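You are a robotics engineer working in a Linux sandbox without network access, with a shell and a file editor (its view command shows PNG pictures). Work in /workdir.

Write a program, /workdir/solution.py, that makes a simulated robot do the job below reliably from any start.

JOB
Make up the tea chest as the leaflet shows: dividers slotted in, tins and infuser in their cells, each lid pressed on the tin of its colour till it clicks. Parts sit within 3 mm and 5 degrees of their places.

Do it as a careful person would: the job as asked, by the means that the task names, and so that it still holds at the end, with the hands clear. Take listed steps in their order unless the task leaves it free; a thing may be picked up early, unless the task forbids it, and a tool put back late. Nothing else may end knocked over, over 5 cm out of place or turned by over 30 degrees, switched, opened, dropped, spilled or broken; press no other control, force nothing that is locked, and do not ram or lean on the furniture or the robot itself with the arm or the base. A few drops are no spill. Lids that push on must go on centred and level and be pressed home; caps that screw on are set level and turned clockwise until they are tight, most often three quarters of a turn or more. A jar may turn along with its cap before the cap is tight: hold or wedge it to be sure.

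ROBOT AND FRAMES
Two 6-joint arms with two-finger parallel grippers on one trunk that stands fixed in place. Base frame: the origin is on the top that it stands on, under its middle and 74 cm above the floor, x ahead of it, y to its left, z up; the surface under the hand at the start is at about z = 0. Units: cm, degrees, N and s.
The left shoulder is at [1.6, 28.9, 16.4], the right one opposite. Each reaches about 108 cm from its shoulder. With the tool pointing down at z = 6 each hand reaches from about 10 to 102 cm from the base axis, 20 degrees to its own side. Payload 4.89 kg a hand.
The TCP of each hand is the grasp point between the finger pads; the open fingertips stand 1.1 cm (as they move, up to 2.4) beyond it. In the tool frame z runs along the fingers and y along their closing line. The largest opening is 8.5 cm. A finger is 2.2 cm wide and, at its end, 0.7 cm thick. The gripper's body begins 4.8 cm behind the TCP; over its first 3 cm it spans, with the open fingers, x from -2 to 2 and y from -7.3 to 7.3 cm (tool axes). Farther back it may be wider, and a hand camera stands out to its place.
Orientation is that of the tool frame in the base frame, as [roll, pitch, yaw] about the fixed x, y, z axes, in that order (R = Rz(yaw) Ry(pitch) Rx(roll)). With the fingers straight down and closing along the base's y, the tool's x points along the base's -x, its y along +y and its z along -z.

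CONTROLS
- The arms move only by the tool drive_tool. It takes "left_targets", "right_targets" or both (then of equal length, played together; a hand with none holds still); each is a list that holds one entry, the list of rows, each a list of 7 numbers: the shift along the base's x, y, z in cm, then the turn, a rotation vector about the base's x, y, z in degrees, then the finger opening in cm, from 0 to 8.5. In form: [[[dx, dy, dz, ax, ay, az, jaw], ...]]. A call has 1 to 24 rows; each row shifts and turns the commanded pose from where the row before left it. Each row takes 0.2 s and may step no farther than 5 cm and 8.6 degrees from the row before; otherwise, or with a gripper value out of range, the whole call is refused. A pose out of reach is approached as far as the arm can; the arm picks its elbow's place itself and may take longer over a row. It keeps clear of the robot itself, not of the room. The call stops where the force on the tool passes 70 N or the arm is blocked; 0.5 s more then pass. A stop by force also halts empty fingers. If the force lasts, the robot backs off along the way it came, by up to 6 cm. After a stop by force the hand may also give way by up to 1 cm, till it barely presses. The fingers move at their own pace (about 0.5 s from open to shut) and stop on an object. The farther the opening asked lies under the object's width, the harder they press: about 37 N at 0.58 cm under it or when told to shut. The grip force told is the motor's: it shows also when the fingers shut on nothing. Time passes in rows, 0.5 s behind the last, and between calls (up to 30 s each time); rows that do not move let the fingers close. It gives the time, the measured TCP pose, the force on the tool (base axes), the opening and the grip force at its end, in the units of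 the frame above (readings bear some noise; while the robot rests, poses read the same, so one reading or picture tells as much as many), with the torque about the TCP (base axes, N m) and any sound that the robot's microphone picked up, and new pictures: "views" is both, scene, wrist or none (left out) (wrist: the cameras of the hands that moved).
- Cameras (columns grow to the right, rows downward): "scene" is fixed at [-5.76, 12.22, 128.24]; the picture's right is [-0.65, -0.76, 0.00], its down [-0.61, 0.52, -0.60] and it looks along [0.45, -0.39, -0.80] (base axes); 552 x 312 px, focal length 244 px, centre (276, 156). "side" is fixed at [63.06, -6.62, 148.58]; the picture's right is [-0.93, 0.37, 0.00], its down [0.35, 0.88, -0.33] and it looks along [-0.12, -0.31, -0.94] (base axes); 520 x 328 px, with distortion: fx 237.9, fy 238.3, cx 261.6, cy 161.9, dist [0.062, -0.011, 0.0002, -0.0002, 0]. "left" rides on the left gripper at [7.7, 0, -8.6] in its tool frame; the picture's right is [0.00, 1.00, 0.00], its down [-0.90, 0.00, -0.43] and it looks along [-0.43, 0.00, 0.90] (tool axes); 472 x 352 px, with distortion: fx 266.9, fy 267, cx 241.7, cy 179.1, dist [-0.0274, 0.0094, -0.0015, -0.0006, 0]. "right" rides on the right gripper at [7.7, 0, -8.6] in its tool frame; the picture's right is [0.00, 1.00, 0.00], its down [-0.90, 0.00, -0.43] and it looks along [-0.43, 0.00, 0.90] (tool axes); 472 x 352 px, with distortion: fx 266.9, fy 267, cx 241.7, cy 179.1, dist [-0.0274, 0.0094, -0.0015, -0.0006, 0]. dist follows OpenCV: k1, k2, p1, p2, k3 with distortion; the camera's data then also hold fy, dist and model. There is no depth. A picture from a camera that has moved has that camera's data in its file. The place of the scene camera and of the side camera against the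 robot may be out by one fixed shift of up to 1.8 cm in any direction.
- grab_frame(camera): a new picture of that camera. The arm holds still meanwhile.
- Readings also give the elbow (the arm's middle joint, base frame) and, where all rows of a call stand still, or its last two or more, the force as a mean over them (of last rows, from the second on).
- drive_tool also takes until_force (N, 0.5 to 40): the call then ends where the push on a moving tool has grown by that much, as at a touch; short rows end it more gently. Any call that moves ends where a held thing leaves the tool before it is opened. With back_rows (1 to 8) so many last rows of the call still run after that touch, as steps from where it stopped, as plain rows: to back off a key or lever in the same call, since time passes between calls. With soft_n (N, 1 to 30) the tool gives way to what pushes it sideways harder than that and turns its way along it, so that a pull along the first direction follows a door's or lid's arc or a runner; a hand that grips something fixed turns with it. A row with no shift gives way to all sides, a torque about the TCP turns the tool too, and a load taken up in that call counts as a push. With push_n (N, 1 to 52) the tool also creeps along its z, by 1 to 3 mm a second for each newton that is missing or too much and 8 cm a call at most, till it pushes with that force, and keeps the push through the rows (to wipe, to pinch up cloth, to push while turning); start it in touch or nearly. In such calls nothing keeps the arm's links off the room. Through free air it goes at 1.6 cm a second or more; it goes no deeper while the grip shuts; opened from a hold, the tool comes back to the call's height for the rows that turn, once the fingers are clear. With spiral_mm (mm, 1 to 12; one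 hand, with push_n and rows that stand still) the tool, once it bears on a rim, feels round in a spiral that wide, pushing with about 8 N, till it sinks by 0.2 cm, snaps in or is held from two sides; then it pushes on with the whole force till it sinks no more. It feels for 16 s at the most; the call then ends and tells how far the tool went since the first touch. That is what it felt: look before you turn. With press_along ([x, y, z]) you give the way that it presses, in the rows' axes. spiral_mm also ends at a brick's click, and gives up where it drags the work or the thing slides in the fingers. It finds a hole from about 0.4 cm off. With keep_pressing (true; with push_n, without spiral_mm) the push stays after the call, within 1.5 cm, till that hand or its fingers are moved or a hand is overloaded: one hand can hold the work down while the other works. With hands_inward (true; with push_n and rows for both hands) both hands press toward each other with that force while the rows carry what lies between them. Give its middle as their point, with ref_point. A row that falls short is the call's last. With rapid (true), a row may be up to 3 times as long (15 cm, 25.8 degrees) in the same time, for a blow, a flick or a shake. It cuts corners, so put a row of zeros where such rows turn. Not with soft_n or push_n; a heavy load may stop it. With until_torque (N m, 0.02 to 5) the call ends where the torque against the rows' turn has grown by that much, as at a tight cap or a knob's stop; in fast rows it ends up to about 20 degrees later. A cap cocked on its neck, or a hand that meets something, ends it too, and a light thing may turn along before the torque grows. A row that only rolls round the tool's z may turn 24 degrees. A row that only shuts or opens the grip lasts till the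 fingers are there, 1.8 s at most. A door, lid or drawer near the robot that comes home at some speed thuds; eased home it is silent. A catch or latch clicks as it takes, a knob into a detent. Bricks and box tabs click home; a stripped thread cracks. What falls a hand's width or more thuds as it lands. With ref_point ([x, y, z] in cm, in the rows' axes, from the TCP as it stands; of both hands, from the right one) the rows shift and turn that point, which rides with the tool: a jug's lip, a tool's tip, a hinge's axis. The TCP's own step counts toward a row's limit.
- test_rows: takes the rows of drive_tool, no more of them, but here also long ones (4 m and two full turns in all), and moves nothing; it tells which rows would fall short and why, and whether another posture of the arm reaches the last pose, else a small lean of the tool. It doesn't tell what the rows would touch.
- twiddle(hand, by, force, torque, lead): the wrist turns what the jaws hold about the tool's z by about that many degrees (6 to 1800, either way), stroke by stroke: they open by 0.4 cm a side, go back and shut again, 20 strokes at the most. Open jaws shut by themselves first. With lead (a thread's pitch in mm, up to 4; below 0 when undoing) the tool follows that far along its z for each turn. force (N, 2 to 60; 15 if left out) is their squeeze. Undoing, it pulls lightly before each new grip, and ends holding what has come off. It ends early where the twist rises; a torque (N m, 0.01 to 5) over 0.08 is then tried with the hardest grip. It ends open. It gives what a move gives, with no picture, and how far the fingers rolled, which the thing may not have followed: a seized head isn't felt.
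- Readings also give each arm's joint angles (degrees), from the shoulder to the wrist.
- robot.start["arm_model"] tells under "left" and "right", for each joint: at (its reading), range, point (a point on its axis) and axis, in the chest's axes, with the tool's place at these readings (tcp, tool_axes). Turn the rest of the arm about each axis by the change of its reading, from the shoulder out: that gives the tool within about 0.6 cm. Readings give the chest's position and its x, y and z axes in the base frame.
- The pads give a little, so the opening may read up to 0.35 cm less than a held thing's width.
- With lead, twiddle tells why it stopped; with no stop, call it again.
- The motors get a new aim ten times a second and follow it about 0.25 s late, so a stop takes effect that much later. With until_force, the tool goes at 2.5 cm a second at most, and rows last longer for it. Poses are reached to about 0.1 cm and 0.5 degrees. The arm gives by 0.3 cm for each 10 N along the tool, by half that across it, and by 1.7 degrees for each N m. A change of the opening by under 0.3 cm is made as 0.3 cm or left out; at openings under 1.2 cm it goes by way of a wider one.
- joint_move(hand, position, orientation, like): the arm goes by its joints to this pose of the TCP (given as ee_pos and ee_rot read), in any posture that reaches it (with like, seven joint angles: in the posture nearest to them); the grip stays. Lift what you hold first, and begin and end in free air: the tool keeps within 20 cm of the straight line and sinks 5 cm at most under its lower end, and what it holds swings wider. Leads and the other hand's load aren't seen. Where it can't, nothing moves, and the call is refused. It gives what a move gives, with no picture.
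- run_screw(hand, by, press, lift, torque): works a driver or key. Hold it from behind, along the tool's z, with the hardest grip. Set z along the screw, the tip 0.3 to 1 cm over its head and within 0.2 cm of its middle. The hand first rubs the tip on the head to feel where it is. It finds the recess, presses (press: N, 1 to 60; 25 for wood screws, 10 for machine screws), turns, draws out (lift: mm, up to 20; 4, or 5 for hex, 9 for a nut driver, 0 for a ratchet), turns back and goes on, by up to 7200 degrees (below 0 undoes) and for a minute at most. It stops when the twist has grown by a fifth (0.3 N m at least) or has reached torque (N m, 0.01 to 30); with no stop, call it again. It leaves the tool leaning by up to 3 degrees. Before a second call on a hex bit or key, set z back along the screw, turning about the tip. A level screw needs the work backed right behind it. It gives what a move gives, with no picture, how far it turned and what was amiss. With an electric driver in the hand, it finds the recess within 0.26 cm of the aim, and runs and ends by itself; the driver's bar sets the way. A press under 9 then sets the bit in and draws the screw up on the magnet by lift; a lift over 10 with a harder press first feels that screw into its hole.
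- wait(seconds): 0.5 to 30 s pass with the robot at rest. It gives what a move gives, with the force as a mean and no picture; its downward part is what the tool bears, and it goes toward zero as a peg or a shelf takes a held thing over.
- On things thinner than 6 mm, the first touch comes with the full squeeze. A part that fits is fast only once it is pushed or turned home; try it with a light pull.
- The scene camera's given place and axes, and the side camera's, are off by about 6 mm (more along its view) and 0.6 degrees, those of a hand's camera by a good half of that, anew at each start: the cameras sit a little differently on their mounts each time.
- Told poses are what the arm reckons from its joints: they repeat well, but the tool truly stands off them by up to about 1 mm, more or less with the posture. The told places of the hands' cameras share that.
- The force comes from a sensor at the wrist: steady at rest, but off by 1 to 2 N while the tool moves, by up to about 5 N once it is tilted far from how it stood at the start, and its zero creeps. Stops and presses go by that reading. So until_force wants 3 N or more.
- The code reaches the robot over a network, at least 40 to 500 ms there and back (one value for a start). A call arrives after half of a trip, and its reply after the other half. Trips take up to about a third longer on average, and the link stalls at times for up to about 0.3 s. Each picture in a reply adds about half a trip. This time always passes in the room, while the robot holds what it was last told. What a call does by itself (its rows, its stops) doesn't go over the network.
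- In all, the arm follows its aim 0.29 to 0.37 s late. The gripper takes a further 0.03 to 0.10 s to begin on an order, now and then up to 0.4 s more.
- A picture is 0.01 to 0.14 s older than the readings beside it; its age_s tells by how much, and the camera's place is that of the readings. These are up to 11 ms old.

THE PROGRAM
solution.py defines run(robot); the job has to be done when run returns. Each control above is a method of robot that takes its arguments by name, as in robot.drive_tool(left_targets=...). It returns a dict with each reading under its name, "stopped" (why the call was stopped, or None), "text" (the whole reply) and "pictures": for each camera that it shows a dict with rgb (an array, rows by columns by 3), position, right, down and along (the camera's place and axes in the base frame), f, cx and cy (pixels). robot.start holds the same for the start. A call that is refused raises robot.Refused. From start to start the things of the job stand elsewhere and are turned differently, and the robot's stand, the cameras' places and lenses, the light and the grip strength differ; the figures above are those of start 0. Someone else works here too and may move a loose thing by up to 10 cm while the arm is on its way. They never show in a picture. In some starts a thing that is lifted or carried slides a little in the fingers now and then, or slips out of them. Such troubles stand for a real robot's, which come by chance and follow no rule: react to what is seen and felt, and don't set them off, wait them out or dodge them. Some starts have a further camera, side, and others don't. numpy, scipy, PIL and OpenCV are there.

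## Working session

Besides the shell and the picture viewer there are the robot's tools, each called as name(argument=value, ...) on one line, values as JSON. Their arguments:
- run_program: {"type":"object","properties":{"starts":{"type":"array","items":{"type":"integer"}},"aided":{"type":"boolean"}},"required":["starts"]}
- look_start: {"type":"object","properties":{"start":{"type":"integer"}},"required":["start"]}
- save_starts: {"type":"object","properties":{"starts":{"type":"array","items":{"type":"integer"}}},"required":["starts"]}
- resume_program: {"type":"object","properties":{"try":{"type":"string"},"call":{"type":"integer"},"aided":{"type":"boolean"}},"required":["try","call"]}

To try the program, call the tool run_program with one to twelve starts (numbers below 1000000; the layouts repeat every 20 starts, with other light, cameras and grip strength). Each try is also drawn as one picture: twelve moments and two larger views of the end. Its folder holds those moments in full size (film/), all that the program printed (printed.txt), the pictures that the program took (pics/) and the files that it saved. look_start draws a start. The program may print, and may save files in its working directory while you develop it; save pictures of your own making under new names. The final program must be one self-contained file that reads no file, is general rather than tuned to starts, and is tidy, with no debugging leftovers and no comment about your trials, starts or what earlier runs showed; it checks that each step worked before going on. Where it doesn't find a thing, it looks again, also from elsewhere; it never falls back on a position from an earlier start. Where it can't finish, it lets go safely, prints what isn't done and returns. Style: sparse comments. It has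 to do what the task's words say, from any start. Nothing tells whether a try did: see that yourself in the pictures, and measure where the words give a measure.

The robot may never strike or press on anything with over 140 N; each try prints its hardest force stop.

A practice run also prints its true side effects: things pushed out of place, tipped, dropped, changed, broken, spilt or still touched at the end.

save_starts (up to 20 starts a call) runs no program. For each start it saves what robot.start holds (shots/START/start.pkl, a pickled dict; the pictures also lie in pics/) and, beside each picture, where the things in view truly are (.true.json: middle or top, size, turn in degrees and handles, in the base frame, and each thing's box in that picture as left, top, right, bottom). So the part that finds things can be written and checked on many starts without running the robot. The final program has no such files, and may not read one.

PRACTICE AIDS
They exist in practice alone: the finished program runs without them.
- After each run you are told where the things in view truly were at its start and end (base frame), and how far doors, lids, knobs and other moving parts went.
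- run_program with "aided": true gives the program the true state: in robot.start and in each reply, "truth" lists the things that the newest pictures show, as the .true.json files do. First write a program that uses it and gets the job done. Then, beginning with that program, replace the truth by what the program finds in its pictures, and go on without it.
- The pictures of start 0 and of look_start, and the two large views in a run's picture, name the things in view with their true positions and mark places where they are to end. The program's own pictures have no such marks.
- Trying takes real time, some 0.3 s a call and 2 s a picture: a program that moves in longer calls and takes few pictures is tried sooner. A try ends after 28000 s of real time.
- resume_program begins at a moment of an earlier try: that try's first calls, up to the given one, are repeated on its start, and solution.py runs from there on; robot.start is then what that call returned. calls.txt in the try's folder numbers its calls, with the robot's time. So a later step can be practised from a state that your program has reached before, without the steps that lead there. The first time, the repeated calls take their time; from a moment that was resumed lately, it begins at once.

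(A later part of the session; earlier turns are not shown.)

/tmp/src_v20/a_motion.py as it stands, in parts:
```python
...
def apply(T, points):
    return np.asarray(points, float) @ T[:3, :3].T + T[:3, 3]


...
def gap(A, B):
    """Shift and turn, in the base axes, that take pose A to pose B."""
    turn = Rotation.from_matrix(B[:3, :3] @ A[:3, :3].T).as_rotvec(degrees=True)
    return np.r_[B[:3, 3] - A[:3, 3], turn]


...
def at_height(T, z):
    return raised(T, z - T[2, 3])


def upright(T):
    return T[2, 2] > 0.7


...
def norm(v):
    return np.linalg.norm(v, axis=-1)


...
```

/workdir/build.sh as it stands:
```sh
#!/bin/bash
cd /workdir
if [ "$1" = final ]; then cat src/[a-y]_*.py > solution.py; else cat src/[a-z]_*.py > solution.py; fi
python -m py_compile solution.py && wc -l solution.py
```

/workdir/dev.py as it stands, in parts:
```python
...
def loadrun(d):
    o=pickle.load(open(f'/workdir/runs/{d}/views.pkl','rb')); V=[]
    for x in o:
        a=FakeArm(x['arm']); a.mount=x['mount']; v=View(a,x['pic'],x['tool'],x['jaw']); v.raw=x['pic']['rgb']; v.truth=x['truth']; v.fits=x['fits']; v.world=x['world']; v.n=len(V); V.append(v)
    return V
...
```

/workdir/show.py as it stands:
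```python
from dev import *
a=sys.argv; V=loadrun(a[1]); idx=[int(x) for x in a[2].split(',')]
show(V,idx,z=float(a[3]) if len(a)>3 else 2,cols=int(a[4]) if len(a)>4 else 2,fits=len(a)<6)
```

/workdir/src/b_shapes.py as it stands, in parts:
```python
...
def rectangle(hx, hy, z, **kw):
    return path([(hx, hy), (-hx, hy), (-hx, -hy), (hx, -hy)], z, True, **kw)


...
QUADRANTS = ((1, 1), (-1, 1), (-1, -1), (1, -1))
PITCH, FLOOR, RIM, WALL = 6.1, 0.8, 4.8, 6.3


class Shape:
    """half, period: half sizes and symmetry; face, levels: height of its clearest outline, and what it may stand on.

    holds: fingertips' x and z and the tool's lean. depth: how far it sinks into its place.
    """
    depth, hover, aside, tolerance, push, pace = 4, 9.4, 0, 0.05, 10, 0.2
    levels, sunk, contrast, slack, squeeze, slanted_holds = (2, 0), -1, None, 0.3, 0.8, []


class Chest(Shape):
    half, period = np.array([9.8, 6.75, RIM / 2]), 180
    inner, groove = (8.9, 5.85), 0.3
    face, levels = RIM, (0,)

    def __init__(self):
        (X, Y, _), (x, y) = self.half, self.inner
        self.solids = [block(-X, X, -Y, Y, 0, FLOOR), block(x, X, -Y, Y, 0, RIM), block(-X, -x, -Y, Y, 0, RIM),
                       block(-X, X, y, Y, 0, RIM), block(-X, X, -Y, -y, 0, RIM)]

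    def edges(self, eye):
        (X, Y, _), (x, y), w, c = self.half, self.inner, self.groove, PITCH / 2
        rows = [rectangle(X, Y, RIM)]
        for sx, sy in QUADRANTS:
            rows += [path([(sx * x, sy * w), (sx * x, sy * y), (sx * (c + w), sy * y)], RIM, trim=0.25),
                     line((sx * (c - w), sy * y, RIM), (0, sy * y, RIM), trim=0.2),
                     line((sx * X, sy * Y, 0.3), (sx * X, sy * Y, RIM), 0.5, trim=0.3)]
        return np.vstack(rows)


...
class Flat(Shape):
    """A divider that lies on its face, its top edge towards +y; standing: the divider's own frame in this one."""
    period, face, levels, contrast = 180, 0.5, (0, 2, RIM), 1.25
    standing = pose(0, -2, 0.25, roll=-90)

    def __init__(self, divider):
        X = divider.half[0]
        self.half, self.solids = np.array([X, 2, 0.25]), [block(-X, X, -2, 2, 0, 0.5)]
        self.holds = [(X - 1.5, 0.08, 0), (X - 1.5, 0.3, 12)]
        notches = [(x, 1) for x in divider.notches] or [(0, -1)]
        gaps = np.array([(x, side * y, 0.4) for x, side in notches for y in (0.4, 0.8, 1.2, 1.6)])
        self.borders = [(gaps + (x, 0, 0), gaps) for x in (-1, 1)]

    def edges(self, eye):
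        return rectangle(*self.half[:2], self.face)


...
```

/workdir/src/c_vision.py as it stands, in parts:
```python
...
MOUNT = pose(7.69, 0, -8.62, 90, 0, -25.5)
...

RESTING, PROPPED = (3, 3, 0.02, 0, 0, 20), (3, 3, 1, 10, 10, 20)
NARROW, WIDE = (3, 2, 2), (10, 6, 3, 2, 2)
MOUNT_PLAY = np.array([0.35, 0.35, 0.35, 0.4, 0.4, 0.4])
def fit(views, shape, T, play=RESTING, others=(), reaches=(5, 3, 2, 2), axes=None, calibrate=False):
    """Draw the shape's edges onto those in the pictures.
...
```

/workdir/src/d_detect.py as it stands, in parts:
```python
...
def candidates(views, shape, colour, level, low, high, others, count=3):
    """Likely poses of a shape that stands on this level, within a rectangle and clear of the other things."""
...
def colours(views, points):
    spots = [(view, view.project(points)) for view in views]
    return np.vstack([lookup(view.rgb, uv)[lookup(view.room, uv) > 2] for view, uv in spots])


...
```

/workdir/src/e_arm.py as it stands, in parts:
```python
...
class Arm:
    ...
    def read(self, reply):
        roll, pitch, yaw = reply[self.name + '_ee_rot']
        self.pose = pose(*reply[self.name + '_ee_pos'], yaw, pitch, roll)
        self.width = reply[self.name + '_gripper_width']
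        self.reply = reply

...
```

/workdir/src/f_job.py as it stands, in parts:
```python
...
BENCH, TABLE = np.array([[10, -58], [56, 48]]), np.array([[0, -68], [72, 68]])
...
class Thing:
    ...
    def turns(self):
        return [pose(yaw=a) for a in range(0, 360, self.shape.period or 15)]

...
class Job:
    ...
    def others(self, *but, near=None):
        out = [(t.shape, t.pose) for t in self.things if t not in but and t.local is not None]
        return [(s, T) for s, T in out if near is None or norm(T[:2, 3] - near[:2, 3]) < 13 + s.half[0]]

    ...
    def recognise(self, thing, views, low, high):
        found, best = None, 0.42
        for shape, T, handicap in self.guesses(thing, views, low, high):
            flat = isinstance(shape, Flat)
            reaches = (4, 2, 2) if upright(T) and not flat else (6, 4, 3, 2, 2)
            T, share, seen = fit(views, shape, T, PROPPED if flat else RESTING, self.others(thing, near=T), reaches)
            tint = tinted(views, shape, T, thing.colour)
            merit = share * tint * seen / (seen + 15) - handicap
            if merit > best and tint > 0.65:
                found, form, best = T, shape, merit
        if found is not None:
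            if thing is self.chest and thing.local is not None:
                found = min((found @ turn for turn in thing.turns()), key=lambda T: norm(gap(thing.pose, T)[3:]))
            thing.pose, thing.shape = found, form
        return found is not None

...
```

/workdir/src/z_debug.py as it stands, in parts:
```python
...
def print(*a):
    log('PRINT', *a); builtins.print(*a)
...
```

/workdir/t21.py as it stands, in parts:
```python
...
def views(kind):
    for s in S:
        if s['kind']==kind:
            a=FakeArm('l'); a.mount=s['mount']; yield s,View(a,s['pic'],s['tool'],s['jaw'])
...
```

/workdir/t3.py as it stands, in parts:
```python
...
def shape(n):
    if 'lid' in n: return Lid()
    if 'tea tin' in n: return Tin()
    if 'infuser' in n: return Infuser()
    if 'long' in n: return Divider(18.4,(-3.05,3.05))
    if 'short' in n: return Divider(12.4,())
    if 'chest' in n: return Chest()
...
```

resume_program(try="034_start50", call=59, aided=true)

```text
start 50: the program ran to its end; ended at 891 s after 324 calls; force stops 0; side effects: none; picture: runs/038_start50/film.png
truly, at the start (base frame, cm): wooden tea chest middle [29.7, -5.5, 2.4], turned 19.0 degrees; long divider middle [44.5, -29.8, 2.8], turned -90.0 degrees; short divider middle [33.5, -29.8, 2.8], turned -90.0 degrees; short divider middle [39.0, -29.8, 2.8], turned -90.0 degrees; red tea tin middle [23.7, 21.4, 5.8], turned -75.0 degrees; blue tea tin middle [29.8, 33.3, 5.8], turned -75.0 degrees; green tea tin middle [41.1, 25.9, 5.8], turned -75.0 degrees; yellow tea tin middle [32.4, 23.6, 5.8], turned -75.0 degrees; purple tea tin middle [21.1, 31.0, 5.8], turned -75.0 degrees; tea infuser middle [38.5, 35.6, 5.5], turned -75.0 degrees; red tin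 lid middle [28.3, -37.3, 2.8], turned -90.0 degrees; blue tin lid middle [22.4, -25.9, 2.8], turned -90.0 degrees; green tin lid middle [28.4, -22.3, 2.8], turned -90.0 degrees; yellow tin lid middle [22.3, -33.5, 2.8], turned -90.0 degrees; purple tin lid middle [28.3, -29.8, 2.8], turned -90.0 degrees; tea chest leaflet middle [62.4, 10.5, 13.3], turned -85.0 degrees
truly, at the end (base frame, cm): wooden tea chest middle [29.2, -5.0, 2.4], turned 21.0 degrees; long divider middle [29.2, -5.0, 2.8], turned 21.0 degrees; short divider middle [26.4, -6.1, 2.8], turned 111.0 degrees; short divider middle [32.0, -3.9, 2.8], turned 111.0 degrees; red tea tin middle [23.7, 21.4, 5.8], turned -75.0 degrees; blue tea tin middle [29.8, 33.3, 5.8], turned -75.0 degrees; green tea tin middle [41.1, 25.9, 5.8], turned -75.0 degrees; yellow tea tin middle [32.4, 23.6, 5.8], turned -75.0 degrees; purple tea tin middle [21.7, 31.5, 5.7], turned -78.0 degrees; tea infuser middle [38.5, 35.6, 5.5], turned -75.0 degrees; red tin lid middle [28.3, -37.3, 2.8], turned -90.0 degrees; blue tin lid middle [22.3, -25.9, 2.8], turned -90.0 degrees; green tin lid middle [28.4, -22.3, 2.8], turned -90.0 degrees; yellow tin lid middle [22.3, -33.5, 2.8], turned -90.0 degrees; purple tin lid middle [28.3, -29.8, 2.8], turned -90.0 degrees; divider board middle [33.5, -29.8, 1.0], turned -90.0 degrees
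short divider: it did not go in
```

```bash
cd /workdir; R=$(ls -d runs/038*); grep -v " fit \| test \|^RECOG" $R/log.txt | grep "^[A-Z]\|truth-b\|HEARD\|settled" | cut -c1-150
```

```text
PICK long divider
  view 1 ('truth-belief', array([-0.03,  0.05, -0.  ]), 'tilt', 0, [0.8, 4.8])
RECOVER long divider
FIND long divider
PICK long divider
  view 11 ('truth-belief', array([0.  , 0.07, 0.06]), 'tilt', 93, [0.0, 2.8])
HAND_OVER long divider
LEVEL long divider
  view 12 ('truth-belief', array([ 0.  , -0.06,  0.05]), 'tilt', 0, [9.3, 13.4])
  view 13 ('truth-belief', array([-0.08, -0.02,  0.07]), 'tilt', 0, [5.7, 9.8])
PUT long divider
  view 14 ('truth-belief', array([ 0.01, -0.03, -0.02]), 'tilt', 0, [6.3, 10.4])
    settled in 4 miss [[-0.006, 0.004, -0.021], [0.001, -0.014, 0.011]] [-0.04  0.09  0.06]
PICK short divider
  view 17 ('truth-belief', array([-0.04,  0.01,  0.01]), 'tilt', 0, [0.8, 4.8])
RECOVER short divider
FIND short divider
PICK short divider
  view 27 ('truth-belief', array([ 0.05, -0.04,  0.21]), 'tilt', 90, [0.0, 0.5])
HAND_OVER short divider
LEVEL short divider
  view 28 ('truth-belief', array([0.14, 0.12, 0.04]), 'tilt', 0, [9.2, 13.2])
  view 29 ('truth-belief', array([0.07, 0.15, 0.06]), 'tilt', 0, [5.8, 9.8])
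PUT short divider
  view 30 ('truth-belief', array([0.06, 0.05, 0.07]), 'tilt', 0, [6.3, 10.3])
    settled in 2 miss [[0.004, 0.024, -0.035], [0.009, 0.025, -0.014]] [-0.13  0.06  0.02]
    settled in 5 miss [[-0.03, -0.025, -0.006], [-0.006, -0.015, 0.016]] [-0.09 -0.04  0.12]
    settled in 2 miss [[0.006, -0.015, 0.015], [-0.01, -0.021, 0.036]] [-0.13  0.06 -0.08]
    settled in 2 miss [[-0.005, 0.014, 0.009], [-0.021, 0.008, 0.008]] [ 0.11 -0.28 -0.08]
    settled in 7 miss [[0.012, 0.021, 0.01], [-0.024, 0.007, 0.053]] [-0.22  0.02 -0.18]
PICK short divider
  view 33 ('truth-belief', array([-0.02,  0.03,  0.  ]), 'tilt', 0, [0.8, 4.8])
RECOVER short divider
FIND short divider
PICK short divider
  view 43 ('truth-belief', array([-0.01,  0.02, -0.  ]), 'tilt', 90, [4.8, 5.3])
HAND_OVER short divider
LEVEL short divider
  view 44 ('truth-belief', array([0.08, 0.1 , 0.1 ]), 'tilt', 0, [9.3, 13.4])
  view 45 ('truth-belief', array([0.09, 0.12, 0.11]), 'tilt', 1, [5.7, 9.8])
PUT short divider
  view 46 ('truth-belief', array([-0.04, -0.03,  0.01]), 'tilt', 1, [6.3, 10.4])
    settled in 3 miss [[-0.005, -0.026, -0.07], [0.007, -0.021, -0.07]] [ 0.   -0.   -0.06]
    settled in 1 miss [[-0.005, -0.014, 0.043], [0.007, -0.009, -0.065]] [-0.43 -0.27 -0.06]
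    settled in 5 miss [[0.035, -0.003, 0.043], [0.026, -0.006, -0.065]] [-0.47 -0.18  0.04]
    settled in 2 miss [[0.019, -0.004, 0.004], [-0.009, -0.015, -0.017]] [-0.16  0.15  0.14]
    settled in 2 miss [[0.004, -0.022, 0.035], [-0.004, -0.025, 0.013]] [-0.09 -0.04  0.04]
PRINT short divider: it did not go in
RECOVER short divider
LEVEL short divider
  view 47 ('truth-belief', array([-0.03,  0.01,  0.12]), 'tilt', 1, [9.3, 13.5])
  view 48 ('truth-belief', array([-0.02, -0.06, -0.  ]), 'tilt', 1, [5.8, 9.8])
PUT short divider
  view 49 ('truth-belief', array([-0.1 , -0.05, -0.02]), 'tilt', 1, [6.3, 10.3])
    settled in 6 miss [[-0.019, 0.011, -0.023], [-0.009, 0.015, 0.042]] [ 0.24  0.2  -0.05]
    settled in 4 miss [[-0.001, -0.009, 0.026], [0.009, -0.005, -0.039]] [-0.17 -0.39 -0.05]
    settled in 4 miss [[-0.001, -0.021, -0.093], [0.008, -0.017, -0.028]] [ 0.24  0.2  -0.05]
CPU 183.91525014
```

```bash
cd /workdir; cp -r src /tmp/src_v21; ./build.sh
```

```text
1320 solution.py
```

run_program(starts=[52,55,54], aided=true)

```text
start 52: the program ran to its end; ended at 922 s after 454 calls; force stops 0; side effects: none; picture: runs/039_start52/film.png
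truly, at the start (base frame, cm): wooden tea chest middle [32.1, -16.3, 2.4], turned -163.0 degrees; long divider middle [42.7, -38.9, 2.8], turned -82.0 degrees; short divider middle [31.8, -40.5, 2.8], turned -82.0 degrees; short divider middle [37.2, -39.7, 2.8], turned -82.0 degrees; red tea tin middle [24.6, 11.8, 5.8], turned -77.0 degrees; blue tea tin middle [31.2, 23.5, 5.8], turned -77.0 degrees; green tea tin middle [42.2, 15.8, 5.8], turned -77.0 degrees; yellow tea tin middle [33.4, 13.8, 5.8], turned -77.0 degrees; purple tea tin middle [22.4, 21.5, 5.8], turned -77.0 degrees; tea infuser middle [39.9, 25.5, 5.5], turned -77.0 degrees; red tin lid middle [27.7, -48.6, 2.8], turned -82.0 degrees; blue tin lid middle [20.1, -38.3, 2.8], turned -82.0 degrees; green tin lid middle [25.5, -33.8, 2.8], turned -82.0 degrees; yellow tin lid middle [21.2, -45.9, 2.8], turned -82.0 degrees; purple tin lid middle [26.6, -41.2, 2.8], turned -82.0 degrees; tea chest leaflet middle [61.0, -20.7, 13.3], turned -87.0 degrees
truly, at the end (base frame, cm): wooden tea chest middle [32.1, -16.3, 2.4], turned -163.0 degrees; long divider middle [32.0, -16.3, 2.8], turned 17.0 degrees; short divider middle [29.2, -17.1, 2.8], turned 107.0 degrees; short divider middle [35.0, -15.4, 2.8], turned 106.0 degrees; red tea tin middle [38.8, -17.5, 4.6], turned -74.0 degrees; blue tea tin middle [32.9, -19.3, 4.6], turned -73.0 degrees; green tea tin middle [27.2, -20.9, 4.6], turned 107.0 degrees; yellow tea tin middle [37.1, -11.7, 4.6], turned -164.0 degrees; purple tea tin middle [25.4, -15.1, 4.6], turned -164.0 degrees; tea infuser middle [31.2, -13.4, 4.3], turned -105.0 degrees; red tin lid middle [38.8, -17.5, 8.2], turned -5.0 degrees; blue tin lid middle [32.9, -19.3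, 8.2], turned -96.0 degrees; green tin lid middle [27.2, -20.9, 8.2], turned -64.0 degrees; yellow tin lid middle [37.1, -11.7, 8.2], turned -35.0 degrees; purple tin lid middle [25.4, -15.1, 8.2], turned -20.0 degrees; divider board middle [31.8, -40.5, 1.0], turned -82.0 degrees
blue lid: it slid in the fingers
The tea chest is made up.

start 55: the program ran to its end; ended at 1125 s after 586 calls; force stops 0; side effects: none; picture: runs/039_start55/film.png
truly, at the start (base frame, cm): wooden tea chest middle [27.0, -0.5, 2.4], turned -18.0 degrees; long divider middle [37.9, -24.6, 2.8], turned -82.0 degrees; short divider middle [27.0, -26.1, 2.8], turned -82.0 degrees; short divider middle [32.5, -25.3, 2.8], turned -82.0 degrees; red tea tin middle [18.3, 23.4, 5.8], turned -101.0 degrees; blue tea tin middle [29.1, 31.5, 5.8], turned -101.0 degrees; green tea tin middle [36.0, 20.0, 5.8], turned -101.0 degrees; yellow tea tin middle [27.2, 21.7, 5.8], turned -101.0 degrees; purple tea tin middle [20.2, 33.3, 5.8], turned -101.0 degrees; tea infuser middle [37.9, 29.8, 5.5], turned -101.0 degrees; red tin lid middle [22.9, -34.3, 2.8], turned -82.0 degrees; blue tin lid middle [15.4, -23.9, 2.8], turned -82.0 degrees; green tin lid middle [20.8, -19.4, 2.8], turned -82.0 degrees; yellow tin lid middle [16.5, -31.4, 2.8], turned -82.0 degrees; purple tin lid middle [21.9, -26.8, 2.8], turned -82.0 degrees; tea chest leaflet middle [55.8, 1.3, 13.3], turned -90.0 degrees
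truly, at the end (base frame, cm): wooden tea chest middle [27.0, -0.5, 2.4], turned -18.0 degrees; long divider middle [27.0, -0.5, 2.8], turned -18.0 degrees; short divider middle [30.0, -1.4, 2.8], turned 72.0 degrees; short divider middle [24.1, 0.5, 2.8], turned 71.0 degrees; red tea tin middle [22.2, 4.3, 4.6], turned -18.0 degrees; blue tea tin middle [28.0, 2.5, 4.6], turned -109.0 degrees; green tea tin middle [33.8, 0.5, 4.6], turned -108.0 degrees; yellow tea tin middle [20.3, -1.3, 4.6], turned -109.0 degrees; purple tea tin middle [32.0, -5.2, 4.6], turned 161.0 degrees; tea infuser middle [26.1, -3.4, 4.3], turned -165.0 degrees; red tin lid middle [22.2, 4.3, 8.2], turned -41.0 degrees; blue tin lid middle [28.0, 2.5, 8.2], turned -86.0 degrees; green tin lid middle [33.8, 0.5, 8.2], turned -70.0 degrees; yellow tin lid middle [20.3, -1.3, 8.2], turned -56.0 degrees; purple tin lid middle [32.0, -5.2, 8.2], turned -41.0 degrees; tea tin board middle [28.1, 26.6, 1.0], turned -101.0 degrees
short divider: it did not go in
red tin: it slid in the fingers
red tin: it slid in the fingers
purple tin: it slid in the fingers
purple tin: it slid in the fingers
yellow lid: stopped in row 12 (right hand): the arm was blocked (arm near the robot's body); the commanded pose is now the measured one
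The tea chest is made up.

start 54: the program ran to its end; ended at 1152 s after 525 calls; force stops 0; side effects: none; picture: runs/039_start54/film.png
truly, at the start (base frame, cm): wooden tea chest middle [33.6, -8.4, 2.4], turned -172.0 degrees; long divider middle [43.2, -43.6, 2.8], turned -110.0 degrees; short divider middle [32.8, -39.8, 2.8], turned -110.0 degrees; short divider middle [38.0, -41.7, 2.8], turned -110.0 degrees; red tea tin middle [25.5, 14.0, 5.8], turned -94.0 degrees; blue tea tin middle [35.2, 23.3, 5.8], turned -94.0 degrees; green tea tin middle [43.4, 12.7, 5.8], turned -94.0 degrees; yellow tea tin middle [34.5, 13.3, 5.8], turned -94.0 degrees; purple tea tin middle [26.2, 24.0, 5.8], turned -94.0 degrees; tea infuser middle [44.2, 22.7, 5.5], turned -94.0 degrees; red tin lid middle [25.4, -45.1, 2.8], turned -110.0 degrees; blue tin lid middle [23.6, -32.4, 2.8], turned -110.0 degrees; green tin lid middle [30.5, -31.0, 2.8], turned -110.0 degrees; yellow tin lid middle [21.0, -39.6, 2.8], turned -110.0 degrees; purple tin lid middle [27.9, -38.1, 2.8], turned -110.0 degrees; tea chest leaflet middle [65.7, -6.5, 13.3], turned -78.0 degrees
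truly, at the end (base frame, cm): wooden tea chest middle [33.6, -8.3, 2.4], turned -172.0 degrees; long divider middle [33.6, -8.3, 2.8], turned 8.0 degrees; short divider middle [36.7, -7.9, 2.8], turned 97.0 degrees; short divider middle [30.6, -8.7, 2.8], turned 97.0 degrees; red tea tin middle [40.2, -10.5, 4.6], turned -173.0 degrees; blue tea tin middle [34.0, -11.4, 4.6], turned -82.0 degrees; green tea tin middle [27.9, -12.2, 4.6], turned -82.0 degrees; yellow tea tin middle [39.3, -4.5, 4.6], turned -82.0 degrees; purple tea tin middle [27.2, -6.2, 4.6], turned -173.0 degrees; tea infuser middle [33.2, -5.3, 4.3], turned -115.0 degrees; red tin lid middle [40.2, -10.5, 8.2], turned -73.0 degrees; blue tin lid middle [34.0, -11.4, 8.2], turned -102.0 degrees; green tin lid middle [27.9, -12.2, 8.2], turned -68.0 degrees; yellow tin lid middle [39.3, -4.5, 8.2], turned -72.0 degrees; purple tin lid middle [27.2, -6.2, 8.2], turned -42.0 degrees; divider board middle [32.8, -39.8, 1.0], turned -110.0 degrees
survey: the pictures of the chest do not agree
green lid: it slid in the fingers
purple lid: it slid in the fingers
The tea chest is made up.
```

```bash
cd /workdir; for R in runs/039*; do echo $R; grep -B4 -A2 "blocked" $R/log.txt | grep -v " fit " | cut -c1-330 | head -24; done
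```

```text
runs/039_start52
runs/039_start54
runs/039_start55
  #456 t916 l 24 [ 4.15 55.58 12.51]  -> [36.06 50.11 26.1  -0.1   0.   -0.4 ] w 8.33 g 0.1 F [0.1, -0.3, 0.8] M [0.08, 0.01, 0.0]  
  #457 test right right hand would fall short: row 1, 2, 3 (row 1: the arm would meet the robot's body; short by 2.2 c
  #458 test right right hand would fall short: row 2, 3 (row 2: the arm would meet the robot's body; short by 4.2 cm a
  #459 test right every row is in reach
  #460 t919 r 15 [-18.92  19.13 -15.85]  -> [ 22.31 -36.21  14.65  32.3   12.9    0.1 ] w 6.63 g 0.0 F [-1.1, 0.2, -0.5] M [-0.05, -0.15, 0.0] stopped in row 12 (right hand): the arm was blocked (arm near the robot's body); the commanded pose is now the measured one 
PRINT yellow lid: stopped in row 12 (right hand): the arm was blocked (arm near the robot's body); the commanded pose is now the measured one
RECOVER yellow lid
  #461 t921 r 3 [0. 0. 0.]  -> [ 22.37 -36.2   14.68  32.2   12.8    0.1 ] w 7.24 g 0.1 F [-1.2, 0.1, -0.7] M [-0.03, -0.15, 0.01]  
```

```bash
cd /workdir; grep -B12 -A60 "arm was blocked" runs/039_start55/log.txt | grep -v " fit \|^RECOG" | cut -c1-260 | sed -n 5,16p;  awk '/^RECOVER yellow lid/{p=1} p' runs/039_start55/log.txt | grep -v " fit \|^RECOG" | awk '/^PICK/{p=1} p' | head -22 | cut -c1-200; echo; grep -B22 -A1 "do not agree" runs/039_start54/log.txt | cut -c1-170; cat runs/033_start5[25]/printed.txt
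```

```text
    APPARENT purple tin CHECK [ 0.01  0.03 -0.03  0.81]
PICK yellow lid
  #456 t916 l 24 [ 4.15 55.58 12.51]  -> [36.06 50.11 26.1  -0.1   0.   -0.4 ] w 8.33 g 0.1 F [0.1, -0.3, 0.8] M [0.08, 0.01, 0.0]  
  #457 test right right hand would fall short: row 1, 2, 3 (row 1: the arm would meet the robot's body; short by 2.2 c
  #458 test right right hand would fall short: row 2, 3 (row 2: the arm would meet the robot's body; short by 4.2 cm a
  #459 test right every row is in reach
  #460 t919 r 15 [-18.92  19.13 -15.85]  -> [ 22.31 -36.21  14.65  32.3   12.9    0.1 ] w 6.63 g 0.0 F [-1.1, 0.2, -0.5] M [-0.05, -0.15, 0.0] stopped in row 12 (right hand): the arm was blocked (arm near the robot's body); the commanded pose is now the measur
PRINT yellow lid: stopped in row 12 (right hand): the arm was blocked (arm near the robot's body); the commanded pose is now the measured one
RECOVER yellow lid
  #461 t921 r 3 [0. 0. 0.]  -> [ 22.37 -36.2   14.68  32.2   12.8    0.1 ] w 7.24 g 0.1 F [-1.2, 0.1, -0.7] M [-0.03, -0.15, 0.01]  
  #462 t923 r 6 [0. 0. 6.]  -> [ 22.33 -36.21  20.7   32.2   12.8    0.1 ] w 7.24 g 0.0 F [-1.5, -0.6, -0.3] M [0.08, -0.21, -0.02]  
  #463 t926 r 11 [ 13.68 -13.79   5.32]  -> [ 36.1  -50.04  26.    -0.     0.1   -0.2 ] w 7.24 g 0.1 F [-0.6, 0.0, -0.4] M [-0.02, -0.11, -0.03]  
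PICK yellow lid
  #489 test right right hand would fall short: row 1, 2, 3 (row 1: the arm would meet the robot's body; short by 1.4 c
  #490 test right right hand would fall short: row 2, 3 (row 2: the arm would meet the robot's body; short by 4.2 cm a
  #491 test right right hand would fall short: row 1, 2, 3 (row 1: the arm would meet the robot's body; short by 2.9 c
  #492 test right right hand would fall short: row 2, 3, 4 (row 2: the arm would meet the robot's body; short by 4.4 c
  #493 test right right hand would fall short: row 2, 3, 4 (row 2: the arm would meet the robot's body; short by 5.0 c
  #494 test right right hand would fall short: row 1, 2, 3 (row 1: the arm would meet the robot's body; short by 5.7 c
  #495 test right right hand would fall short: row 1, 2, 3 (row 1: the arm would meet the robot's body; short by 1.1 c
  #496 test right right hand would fall short: row 2, 3 (row 2: the arm would meet the robot's body; short by 4.2 cm a
  #497 test right every row is in reach
  #498 t976 r 11 [ -7.06   7.61 -16.75]  -> [ 17.45 -30.91  10.18  29.9   24.9    0.1 ] w 6.63 g 0.0 F [-1.1, -0.1, 0.3] M [0.02, -0.16, 0.01]  
  #499 t977 r 2 [0. 0. 0.] {'views': 'wrist'} -> [ 17.45 -30.91  10.19  29.9   24.9    0.1 ] w 6.63 g 0.1 F [-1.0, 0.1, 0.2] M [-0.01, -0.15, 0.01]  
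  view 86
  #500 t979 r 5 [-0.04  0.01 -0.51]  -> [ 17.44 -30.89   9.69  29.9   24.9    0.1 ] w 5.51 g 0.0 F [-0.8, 0.1, 0.2] M [-0.01, -0.11, 0.02]  
  #501 t982 r 11 [-0.02  0.   -5.02] {'until_force': 6} -> [ 17.45 -30.85   4.63  29.9   24.9    0.1 ] w 5.51 g 0.1 F [-1.1, 0.1, -0.2] M [-0.02, -0.13, 0.02]  
  #502 t983 r 3 [0. 0. 0.]  -> [ 17.46 -30.86   4.62  30.4   24.9    0.1 ] w 4.08 g 29.5 F [-1.6, 0.5, 0.0] M [-0.06, -0.19, 0.05]  
  #503 t985 r 2 [0. 0. 0.] {'views': 'wrist'} -> [ 17.46 -30.86   4.62  30.4   24.9    0.1 ] w 4.08 g 29.2 F [-1.3, 0.3, -0.2] M [-0.04, -0.16, 0.04]  
  view 87 ('truth-belief', array([-0.02,  0.07,  0.06]), 'tilt', 0, [2.0, 3.5])
    APPARENT yellow lid held [ 0.02 -0.    0.06  0.95]
  #504 t986 r 4 [0.  0.  1.6] {'until_force': 14} -> [ 17.4  -30.86   6.25  30.4   24.9    0.1 ] w 4.08 g 29.1 F [-1.2, 0.2, -0.6] M [-0.04, -0.13, 0.02]  
PUT yellow lid
  #505 test right every row is in reach

  #28 test left left hand would fall short: row 2 (row 2: the arm would meet the other arm; short by 3.1 cm and 35.0
  #29 test left left hand would fall short: row 1, 2 (row 1: the arm would meet the other arm; short by 1.0 cm and 8
  #30 test left left hand would fall short: row 3 (row 3: the arm would meet the other arm; short by 1.5 cm and 23.0
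  #31 test left every row is in reach
  #32 t71 l 24 [-7.66  8.24  3.29]  -> [ 26.1  -23.78  22.1  -61.6   -9.7   -0.  ] w 8.5 g 0.0 F [0.6, 0.0, 0.0] M [0.05, 0.06, -0.02]  
  #33 t72 l 1 [0. 0. 0.]  -> [ 26.1  -23.78  22.1  -61.6   -9.7   -0.  ] w 8.5 g 0.1 F [0.5, 0.0, 0.1] M [0.03, 0.06, -0.02]  
  #34 t74 l 2 [0. 0. 0.] {'views': 'wrist'} -> [ 26.1  -23.78  22.1  -61.6   -9.7   -0.  ] w 8.5 g 0.0 F [0.8, 0.3, 0.0] M [0.0, 0.1, -0.02]  
  view 7
  #35 test left every row is in reach
  #36 t79 l 20 [ 7.39 -7.63 -3.16]  -> [ 33.5  -31.39  18.85   3.6   24.9    0.2 ] w 8.5 g 0.0 F [-1.1, 0.0, -0.8] M [-0.03, -0.09, 0.01]  
  #37 t80 l 2 [0. 0. 0.] {'views': 'wrist'} -> [ 33.49 -31.39  18.86   3.5   24.8    0.2 ] w 8.5 g 0.0 F [-1.0, 0.0, -0.7] M [-0.03, -0.09, 0.01]  
  view 8
  #38 test left every row is in reach
  #39 t86 l 18 [-4.65 -3.31 -0.03]  -> [ 28.85 -34.71  18.81  63.1    0.2    0.  ] w 8.5 g 0.1 F [0.6, 0.0, -0.7] M [0.01, 0.09, -0.01]  
  #40 t87 l 2 [0. 0. 0.] {'views': 'wrist'} -> [ 28.85 -34.71  18.82  63.     0.2   -0.  ] w 8.5 g 0.1 F [0.6, -0.3, -0.9] M [0.04, 0.09, -0.01]  
  view 9
    fit Chest [0, 1, 2, 6, 7, 8, 9]  [ 30.83 -32.01   0.   160.12   0.     0.  ] d [ 0.41 -0.44 -0.    0.    0.   -0.4 ] share 0.28 seen 2282
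    fit Chest [0, 1, 2, 6, 7, 8, 9]  [ 30.82 -32.03  -0.   160.03   0.     0.  ] d [-0.02 -0.02 -0.    0.    0.   -0.09] share 0.28 seen 2290
    fit Chest [6]  [ 30.82 -32.03  -0.   160.03   0.     0.  ] d [-0. -0.  0.  0.  0.  0.] share 0.19 seen 457
    fit Chest [7]  [ 30.82 -32.03  -0.   160.03   0.     0.  ] d [-0.  0.  0.  0.  0.  0.] share 0.39 seen 452
    fit Chest [8]  [ 30.82 -32.03  -0.   160.03   0.     0.  ] d [ 0. -0.  0.  0.  0.  0.] share 0.15 seen 439
    fit Chest [9]  [ 30.81 -32.03  -0.   160.03   0.     0.  ] d [-0.01 -0.    0.    0.    0.    0.  ] share 0.17 seen 456
PRINT survey: the pictures of the chest do not agree
  #41 test left every row is in reach
short divider: it slid in the fingers
blue lid: stopped in row 14 (right hand): the arm was blocked (arm near the robot's body); the commanded pose is now the measured one
blue lid: it slid in the fingers
The tea chest is made up.
red lid: it slid in the fingers
red lid: it slid in the fingers
yellow lid: stopped in row 13 (right hand): the arm was blocked (arm near the robot's body); the commanded pose is now the measured one
The tea chest is made up.
```

```bash
cd /workdir; grep -A5 "^RECOGNISE chest" runs/039_start54/log.txt | cut -c1-170; for R in runs/031* runs/039* runs/034*; do grep -A3 "^RECOGNISE chest" $R/log.txt | grep " fit " | awk '{printf "%s ", $(NF-2)}'; echo $R; done; python show.py 039_start54 0,1,2,3,4,5 1.1 3
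```

```text
RECOGNISE chest   
    fit Chest [0, 1, 2]  [33.72 -7.91 -0.01  7.45  0.    0.  ] d [ 0.12 -0.14 -0.01  0.    0.    0.01] share 0.47 seen 1110
    fit Chest [0, 1, 2]  [ 30.43 -31.57   0.   160.51   0.     0.  ] d [0.08 0.08 0.   0.   0.   0.51] share 0.49 seen 492
    fit Chest [0, 1, 2]  [35.63 -7.51 -0.01  6.3   0.    0.  ] d [ 0.03  0.01 -0.01  0.    0.   -1.14] share 0.38 seen 1079
CALIBRATE left 
  #23 t54 r 21 [  3.03 -48.01  -6.93]  -> [ 36.03 -50.09  25.9   -0.     0.     0.2 ] w 8.5 g 0.0 F [0.3, 0.0, 0.6] M [-0.01, 0.05, 0.01]  
--
RECOGNISE chest   
    fit Chest [10, 11, 12]  [33.72 -7.96 -0.01  7.65  0.    0.  ] d [ 0.12  0.06 -0.01  0.    0.    0.2 ] share 0.50 seen 1106
    fit Chest [10, 11, 12]  [ 31.14 -31.93  -0.   159.81   0.     0.  ] d [-0.08 -0.03 -0.    0.    0.   -0.19] share 0.49 seen 476
    fit Chest [10, 11, 12]  [35.57 -7.71 -0.    7.7   0.    0.  ] d [-0.04 -0.06 -0.    0.    0.   -0.98] share 0.39 seen 1080
CALIBRATE left 
  #61 t134 r 21 [  3.1  -47.99  -6.92]  -> [ 35.99 -50.08  26.08  -0.1    0.    -0.  ] w 8.5 g 0.1 F [-0.3, -0.1, 0.4] M [0.0, -0.02, 0.03]  
0.85 0.59 0.55 runs/031_start17
0.72 0.52 0.47 runs/031_start18
0.76 0.52 0.44 runs/031_start19
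0.83 0.45 0.56 runs/031_start23
0.66 0.50 0.48 runs/031_start24
0.77 0.47 0.42 runs/031_start25
0.87 0.47 0.56 runs/031_start29
0.78 0.52 0.43 runs/031_start35
0.74 0.50 0.63 runs/039_start52
0.47 0.49 0.38 0.50 0.49 0.39 runs/039_start54
0.67 0.45 0.42 runs/039_start55
0.66 0.49 0.51 0.87 0.62 0.44 runs/034_start50
```

View /workdir/v/a.png

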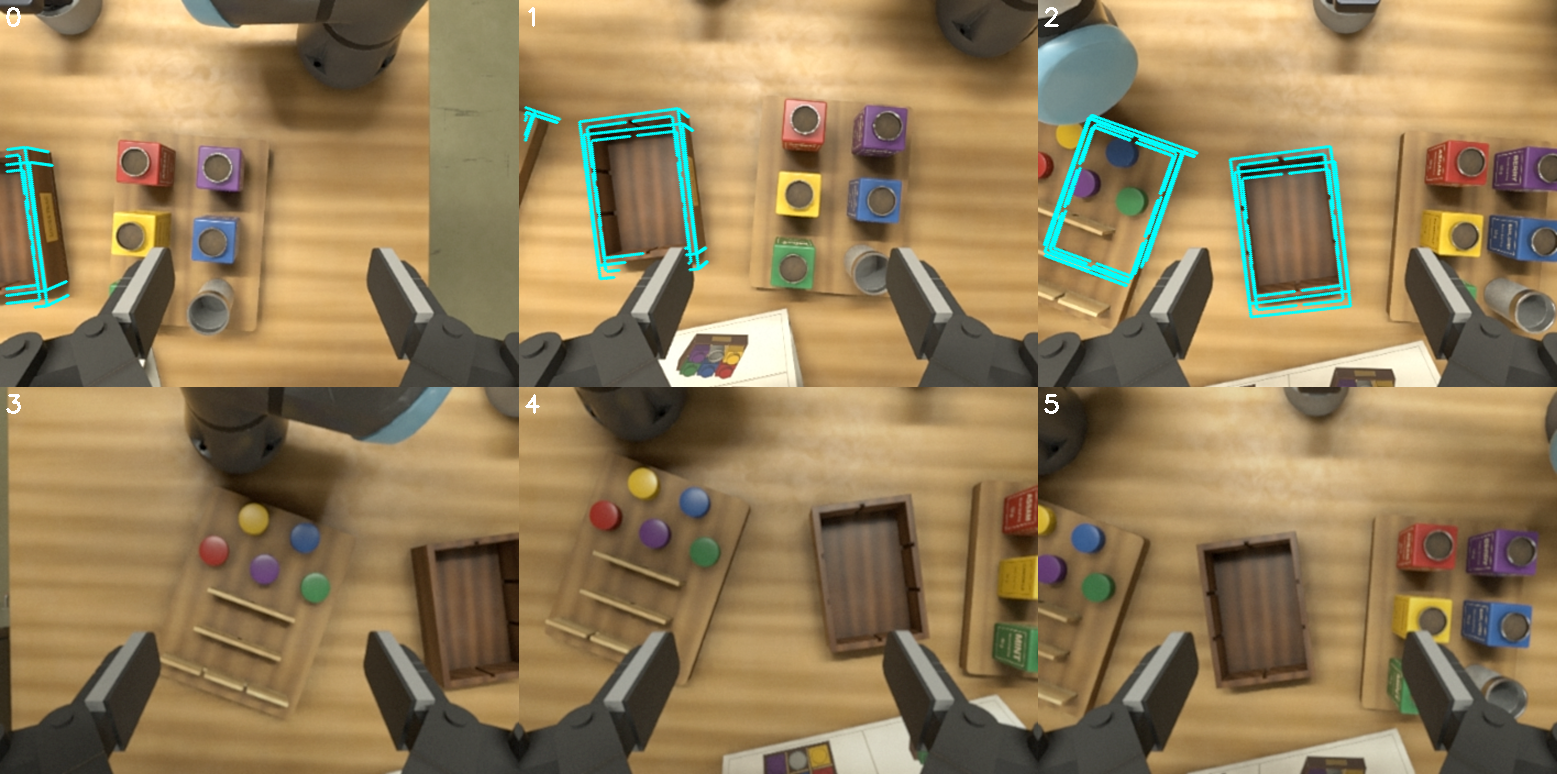

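```bash
cd /workdir; cat > t34.py <<'EOF'
from dev import *
def ratio(vs,T):
    out=colours(vs,apply(T,rectangle(11.8,8.75,RIM)[:,:3])).mean(1)
    inn=colours(vs,apply(T,rectangle(9.2,6.15,RIM)[:,:3])).mean(1)
    return np.median(out)/np.median(inn+1)
good=[];bad=[];late=[]
for d in [r.split('/')[1] for r in sorted(glob.glob('runs/0[123]*/views.pkl')) if r[5:8] in ('017','023','031','034','039')]:
    V=loadrun(d); k=next(v.n for v in V if all(p is not None for n,p,c in v.world)); C=V[k].world[0][1]
    for vs in (V[:3],V[3:6]):
        for T in candidates(vs,Chest(),None,0,*BENCH,[]):
            T,share,seen=fit(vs,Chest(),T,RESTING,(),(4,2,2))
            e=norm((T-C)[:2,3])
            if e<1.2: good.append((ratio(vs,T),share))
            elif e>8: bad.append((ratio(vs,T),share))
    for v in V[k:]:
        if v.tool[2,3]>25 and norm((v.camera-v.world[0][1])[:2,3])<18: late.append((ratio([v],v.world[0][1]),sum(c=='chest' for n,p,c in v.world)))
for R in (good,bad,late):
    R=np.array(R); print(len(R)); print(np.nanpercentile(R,[0,5,25,50,75,95,100],axis=0).round(2).T)
print(np.array(sorted(late))[:8].round(2).tolist()); print(np.array(sorted(bad))[-8:].round(2).tolist())
EOF
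time python t34.py 2>&1 | grep -v Warn
```

```text
52
[[1.22 1.29 1.38 1.44 1.48 1.66 1.71]
 [0.45 0.46 0.66 0.76 0.83 0.87 0.88]]
30
[[0.83 0.86 0.91 0.99 1.13 1.52 1.85]
 [0.36 0.37 0.42 0.44 0.48 0.59 0.63]]
220
[[1.18 1.23 1.35 1.47 1.52 1.59 1.62]
 [1.   2.   6.   8.   8.   8.   8.  ]]
[[1.18, 6.0], [1.21, 8.0], [1.21, 8.0], [1.22, 8.0], [1.22, 8.0], [1.22, 8.0], [1.22, 8.0], [1.23, 8.0]]
[[1.14, 0.54], [1.14, 0.51], [1.21, 0.53], [1.21, 0.42], [1.22, 0.45], [1.34, 0.47], [1.67, 0.49], [1.85, 0.47]]
real	1m37.335s
user	1m34.960s
sys	0m2.315s
```

```bash
cd /workdir; cat > t35.py <<'EOF'
from dev import *
good=[];bad=[]
for d in [r.split('/')[1] for r in sorted(glob.glob('runs/0[123]*/views.pkl')) if r[5:8] in ('017','023','031','034','039')]:
    V=loadrun(d); k=next(v.n for v in V if all(p is not None for n,p,c in v.world)); C=V[k].world[0][1]
    for vs in (V[:3],V[3:6]):
        arm=vs[0].arm
        for v in vs: v.arm=arm
        for T0 in candidates(vs,Chest(),None,0,*BENCH,[]):
            T,share,seen=fit(vs,Chest(),T0,RESTING,(),(4,2,2))
            a=fit(vs,Chest(),T0,(3,3,1,0,0,20),(),(6,4,3,2,2))
            b=fit(vs,Chest(),T0,RESTING,(),(6,4,3,2,2),calibrate=True); arm.mount=MOUNT.copy()
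            e=norm((T-C)[:2,3])
            if e<1.2: good.append((share,a[1],b[1]))
            elif e>8: bad.append((share,a[1],b[1]))
for R in (good,bad):
    R=np.array(R); print(len(R)); print(np.nanpercentile(R,[0,5,25,50,75,95,100],axis=0).round(2).T)
EOF
time python t35.py 2>&1 | grep -v Warn
```

```text
52
[[0.45 0.46 0.66 0.76 0.83 0.87 0.88]
 [0.71 0.76 0.81 0.84 0.86 0.89 0.9 ]
 [0.58 0.79 0.82 0.86 0.88 0.9  0.91]]
30
[[0.36 0.37 0.42 0.44 0.48 0.59 0.63]
 [0.39 0.39 0.43 0.47 0.51 0.59 0.64]
 [0.41 0.41 0.45 0.49 0.52 0.59 0.63]]
real	1m49.028s
user	1m47.292s
sys	0m2.193s
```

```bash
cd /workdir; python - <<'EOF'
def sub(f,a,b):
    s=open(f).read(); assert s.count(a)==1,(f,a,s.count(a)); open(f,'w').write(s.replace(a,b))
B,D,F,C,E='src/b_shapes.py','src/d_detect.py','src/f_job.py','src/c_vision.py','src/e_arm.py'
sub(C,"RESTING, PROPPED = (3, 3, 0.02, 0, 0, 20), (3, 3, 1, 10, 10, 20)\n","")
sub(B,"PITCH, FLOOR, RIM, WALL = 6.1, 0.8, 4.8, 6.3\n","PITCH, FLOOR, RIM, WALL = 6.1, 0.8, 4.8, 6.3\nRESTING, FLOATING, PROPPED = (3, 3, 0.02, 0, 0, 20), (3, 3, 1, 0, 0, 20), (3, 3, 1, 10, 10, 20)\n")
sub(B,"    levels, sunk, contrast, slack, squeeze, slanted_holds = (2, 0), -1, None, 0.3, 0.8, []\n","    levels, play, sunk, contrast = (2, 0), RESTING, -1, None\n    slack, squeeze, slanted_holds = 0.3, 0.8, []\n")
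sub(B,"    face, levels = RIM, (0,)\n","    face, levels, play = RIM, (0,), FLOATING\n")
sub(B,"    period, face, levels, contrast = 180, 0.5, (0, 2, RIM), 1.25\n","    period, face, levels, play, contrast = 180, 0.5, (0, 2, RIM), PROPPED, 1.25\n")
sub(F,"""            flat = isinstance(shape, Flat)
            reaches = (4, 2, 2) if upright(T) and not flat else (6, 4, 3, 2, 2)
            T, share, seen = fit(views, shape, T, PROPPED if flat else RESTING, self.others(thing, near=T), reaches)
""","""            reaches = (4, 2, 2) if upright(T) and shape.play is RESTING else (6, 4, 3, 2, 2)
            T, share, seen = fit(views, shape, T, shape.play, self.others(thing, near=T), reaches)
""")
sub(F,"""            if thing is self.chest and thing.local is not None:
                found = min((found @ turn for turn in thing.turns()), key=lambda T: norm(gap(thing.pose, T)[3:]))
""","""            if thing is self.chest:
                last = found if thing.local is None else thing.pose
                found = min((at_height(found, 0) @ t for t in thing.turns()), key=lambda T: norm(gap(last, T)[3:]))
""")
EOF
python rb.py 039_start55 80 "import time
for step, turn in ((100, 60), (8, 20), (4, 10), (3, 6.5)):
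    part = job.parts[11]; arm = right
    for lean, hz, hx in ((18, .6, .1), (25, .65, .2), (10, .5, 0)):
      for yaw in (15, 30, 45, 60):
        T = pose(*part.pose[:3, 3], yaw) @ pose(hx, 0, hz, 0, lean) @ DOWN @ pose(z=-tip_reach(4.1))
        rows = arm.rows(arm.aim, *job.way(arm, raised(T, 5.5)), T, step=step, turn=turn)
        log(step, lean, yaw, len(rows), robot.r.test_rows(right_targets=[rows[:24]])['text'][:200].replace(chr(10), ' '))"; grep -n "^  view" runs/039_start55/log.txt | sed -n 78,82p; grep -n "^PICK yellow lid" runs/039_start55/log.txt; sed -n 455,462p runs/039_start55/calls.txt
```

```text
1149:  view 77
1167:  view 78
1171:  view 79
1175:  view 80
1180:  view 81
1153:PICK yellow lid
1233:PICK yellow lid
455 909.6 s drive_tool
456 916.2 s drive_tool
457 916.2 s test_rows
458 916.3 s test_rows
459 916.4 s test_rows
460 919.2 s drive_tool
461 920.7 s drive_tool
462 922.7 s drive_tool
```

```bash
cd /workdir; python rb.py 039_start55 77 "part = job.parts[11]; arm = right; log(part.name, unpose(arm.aim))
for lean, hz, hx in ((18, .6, .1), (25, .65, .2)):
  for yaw in (15, 30, 45, 60):
    for step, turn in ((100, 60), (8, 20), (3, 6.5)):
        T = pose(*part.pose[:3, 3], yaw) @ pose(hx, 0, hz, 0, lean) @ DOWN @ pose(z=-tip_reach(4.1))
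        rows = arm.rows(arm.aim, *job.way(arm, raised(T, 5.5)), T, step=step, turn=turn)
        log(step, lean, yaw, len(rows), robot.r.test_rows(right_targets=[rows[:24]])['text'][:230].replace(chr(10), ' '))"
```

```text
(no output)
```

resume_program(try="039_start55", call=456)

```text
start 55: the program ran to its end; ended at 918 s after 24 calls; force stops 0; side effects: none; picture: runs/040_start55/film.png
truly, at the start (base frame, cm): wooden tea chest middle [27.0, -0.5, 2.4], turned -18.0 degrees; long divider middle [37.9, -24.6, 2.8], turned -82.0 degrees; short divider middle [27.0, -26.1, 2.8], turned -82.0 degrees; short divider middle [32.5, -25.3, 2.8], turned -82.0 degrees; red tea tin middle [18.3, 23.4, 5.8], turned -101.0 degrees; blue tea tin middle [29.1, 31.5, 5.8], turned -101.0 degrees; green tea tin middle [36.0, 20.0, 5.8], turned -101.0 degrees; yellow tea tin middle [27.2, 21.7, 5.8], turned -101.0 degrees; purple tea tin middle [20.2, 33.3, 5.8], turned -101.0 degrees; tea infuser middle [37.9, 29.8, 5.5], turned -101.0 degrees; red tin lid middle [22.9, -34.3, 2.8], turned -82.0 degrees; blue tin lid middle [15.4, -23.9, 2.8], turned -82.0 degrees; green tin lid middle [20.8, -19.4, 2.8], turned -82.0 degrees; yellow tin lid middle [16.5, -31.4, 2.8], turned -82.0 degrees; purple tin lid middle [21.9, -26.8, 2.8], turned -82.0 degrees; tea chest leaflet middle [55.8, 1.3, 13.3], turned -90.0 degrees
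truly, at the end (base frame, cm): wooden tea chest middle [27.0, -0.5, 2.4], turned -18.0 degrees; long divider middle [27.0, -0.5, 2.8], turned -19.0 degrees; short divider middle [30.0, -1.4, 2.8], turned 72.0 degrees; short divider middle [24.1, 0.5, 2.8], turned 71.0 degrees; red tea tin middle [22.2, 4.3, 4.6], turned -18.0 degrees; blue tea tin middle [28.0, 2.5, 4.6], turned -109.0 degrees; green tea tin middle [33.8, 0.5, 4.6], turned -108.0 degrees; yellow tea tin middle [20.3, -1.4, 4.6], turned -108.0 degrees; purple tea tin middle [31.9, -5.3, 4.6], turned 162.0 degrees; tea infuser middle [37.9, 29.8, 5.5], turned -101.0 degrees; red tin lid middle [22.2, 4.3, 8.2], turned -41.0 degrees; blue tin lid middle [28.0, 2.5, 8.2], turned -86.0 degrees; green tin lid middle [33.8, 0.5, 8.2], turned -70.0 degrees; yellow tin lid middle [16.5, -31.4, 2.8], turned -82.0 degrees; purple tin lid middle [21.9, -26.8, 2.8], turned -82.0 degrees; tea tin board middle [28.1, 26.6, 1.0], turned -101.0 degrees
```

```bash
cd /workdir; cat runs/040*/log.txt
```

```text
yellow lid [ 35.99 -49.98  26.08 179.9    0.3  179.6 ]
100 18 15 2 right hand would fall short: row 1, 2 (row 1: the arm would meet the robot's body; short by 2.1 cm and 2.0 degrees; no clear posture reaches the last pose from here; it does with the tool turned by [-12.0, 8.0, 3.0] degrees about 
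8 18 15 5 right hand would fall short: row 4, 5 (row 4: the arm would meet the robot's body; short by 2.1 cm and 2.0 degrees; no clear posture reaches the last pose from here; it does with the tool turned by [-12.0, 8.0, 3.0] degrees about 
3 18 15 13 right hand would fall short: row 11, 12, 13 (row 11: the arm would meet the robot's body; short by 2.0 cm and 2.0 degrees; no clear posture reaches the last pose from here; it does with the tool turned by [-12.0, 8.0, 3.0] degrees
100 18 30 2 right hand would fall short: row 2 (row 2: the arm would meet the robot's body; short by 4.1 cm and 0.0 degrees; no clear posture reaches the last pose from here; it does with the tool turned by [-12.0, -7.0, 5.0] degrees about th
8 18 30 5 right hand would fall short: row 5 (row 5: the arm would meet the robot's body; short by 4.1 cm and 0.0 degrees; no clear posture reaches the last pose from here; it does with the tool turned by [-12.0, -7.0, 5.0] degrees about th
3 18 30 13 right hand would fall short: row 12, 13 (row 12: the arm would meet the robot's body; short by 1.4 cm and 0.0 degrees; no clear posture reaches the last pose from here; it does with the tool turned by [-12.0, -7.0, 5.0] degrees ab
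100 18 45 3 every row is in reach
8 18 45 5 every row is in reach
3 18 45 13 every row is in reach
100 18 60 3 every row is in reach
8 18 60 5 every row is in reach
3 18 60 15 every row is in reach
100 25 15 2 right hand would fall short: row 2 (row 2: the arm would meet the robot's body; short by 4.1 cm and 0.0 degrees; no clear posture reaches the last pose from here; it does with the tool turned by [-13.0, -4.0, 6.0] degrees about th
8 25 15 5 right hand would fall short: row 5 (row 5: the arm would meet the robot's body; short by 4.1 cm and 0.0 degrees; no clear posture reaches the last pose from here; it does with the tool turned by [-13.0, -4.0, 6.0] degrees about th
3 25 15 13 right hand would fall short: row 12, 13 (row 12: the arm would meet the robot's body; short by 1.5 cm and 0.0 degrees; no clear posture reaches the last pose from here; it does with the tool turned by [-13.0, -4.0, 6.0] degrees ab
100 25 30 2 every row is in reach
8 25 30 5 every row is in reach
3 25 30 13 every row is in reach
100 25 45 3 every row is in reach
8 25 45 5 every row is in reach
3 25 45 13 every row is in reach
100 25 60 3 every row is in reach
8 25 60 6 every row is in reach
3 25 60 16 every row is in reach
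CPU 1.038499072
```

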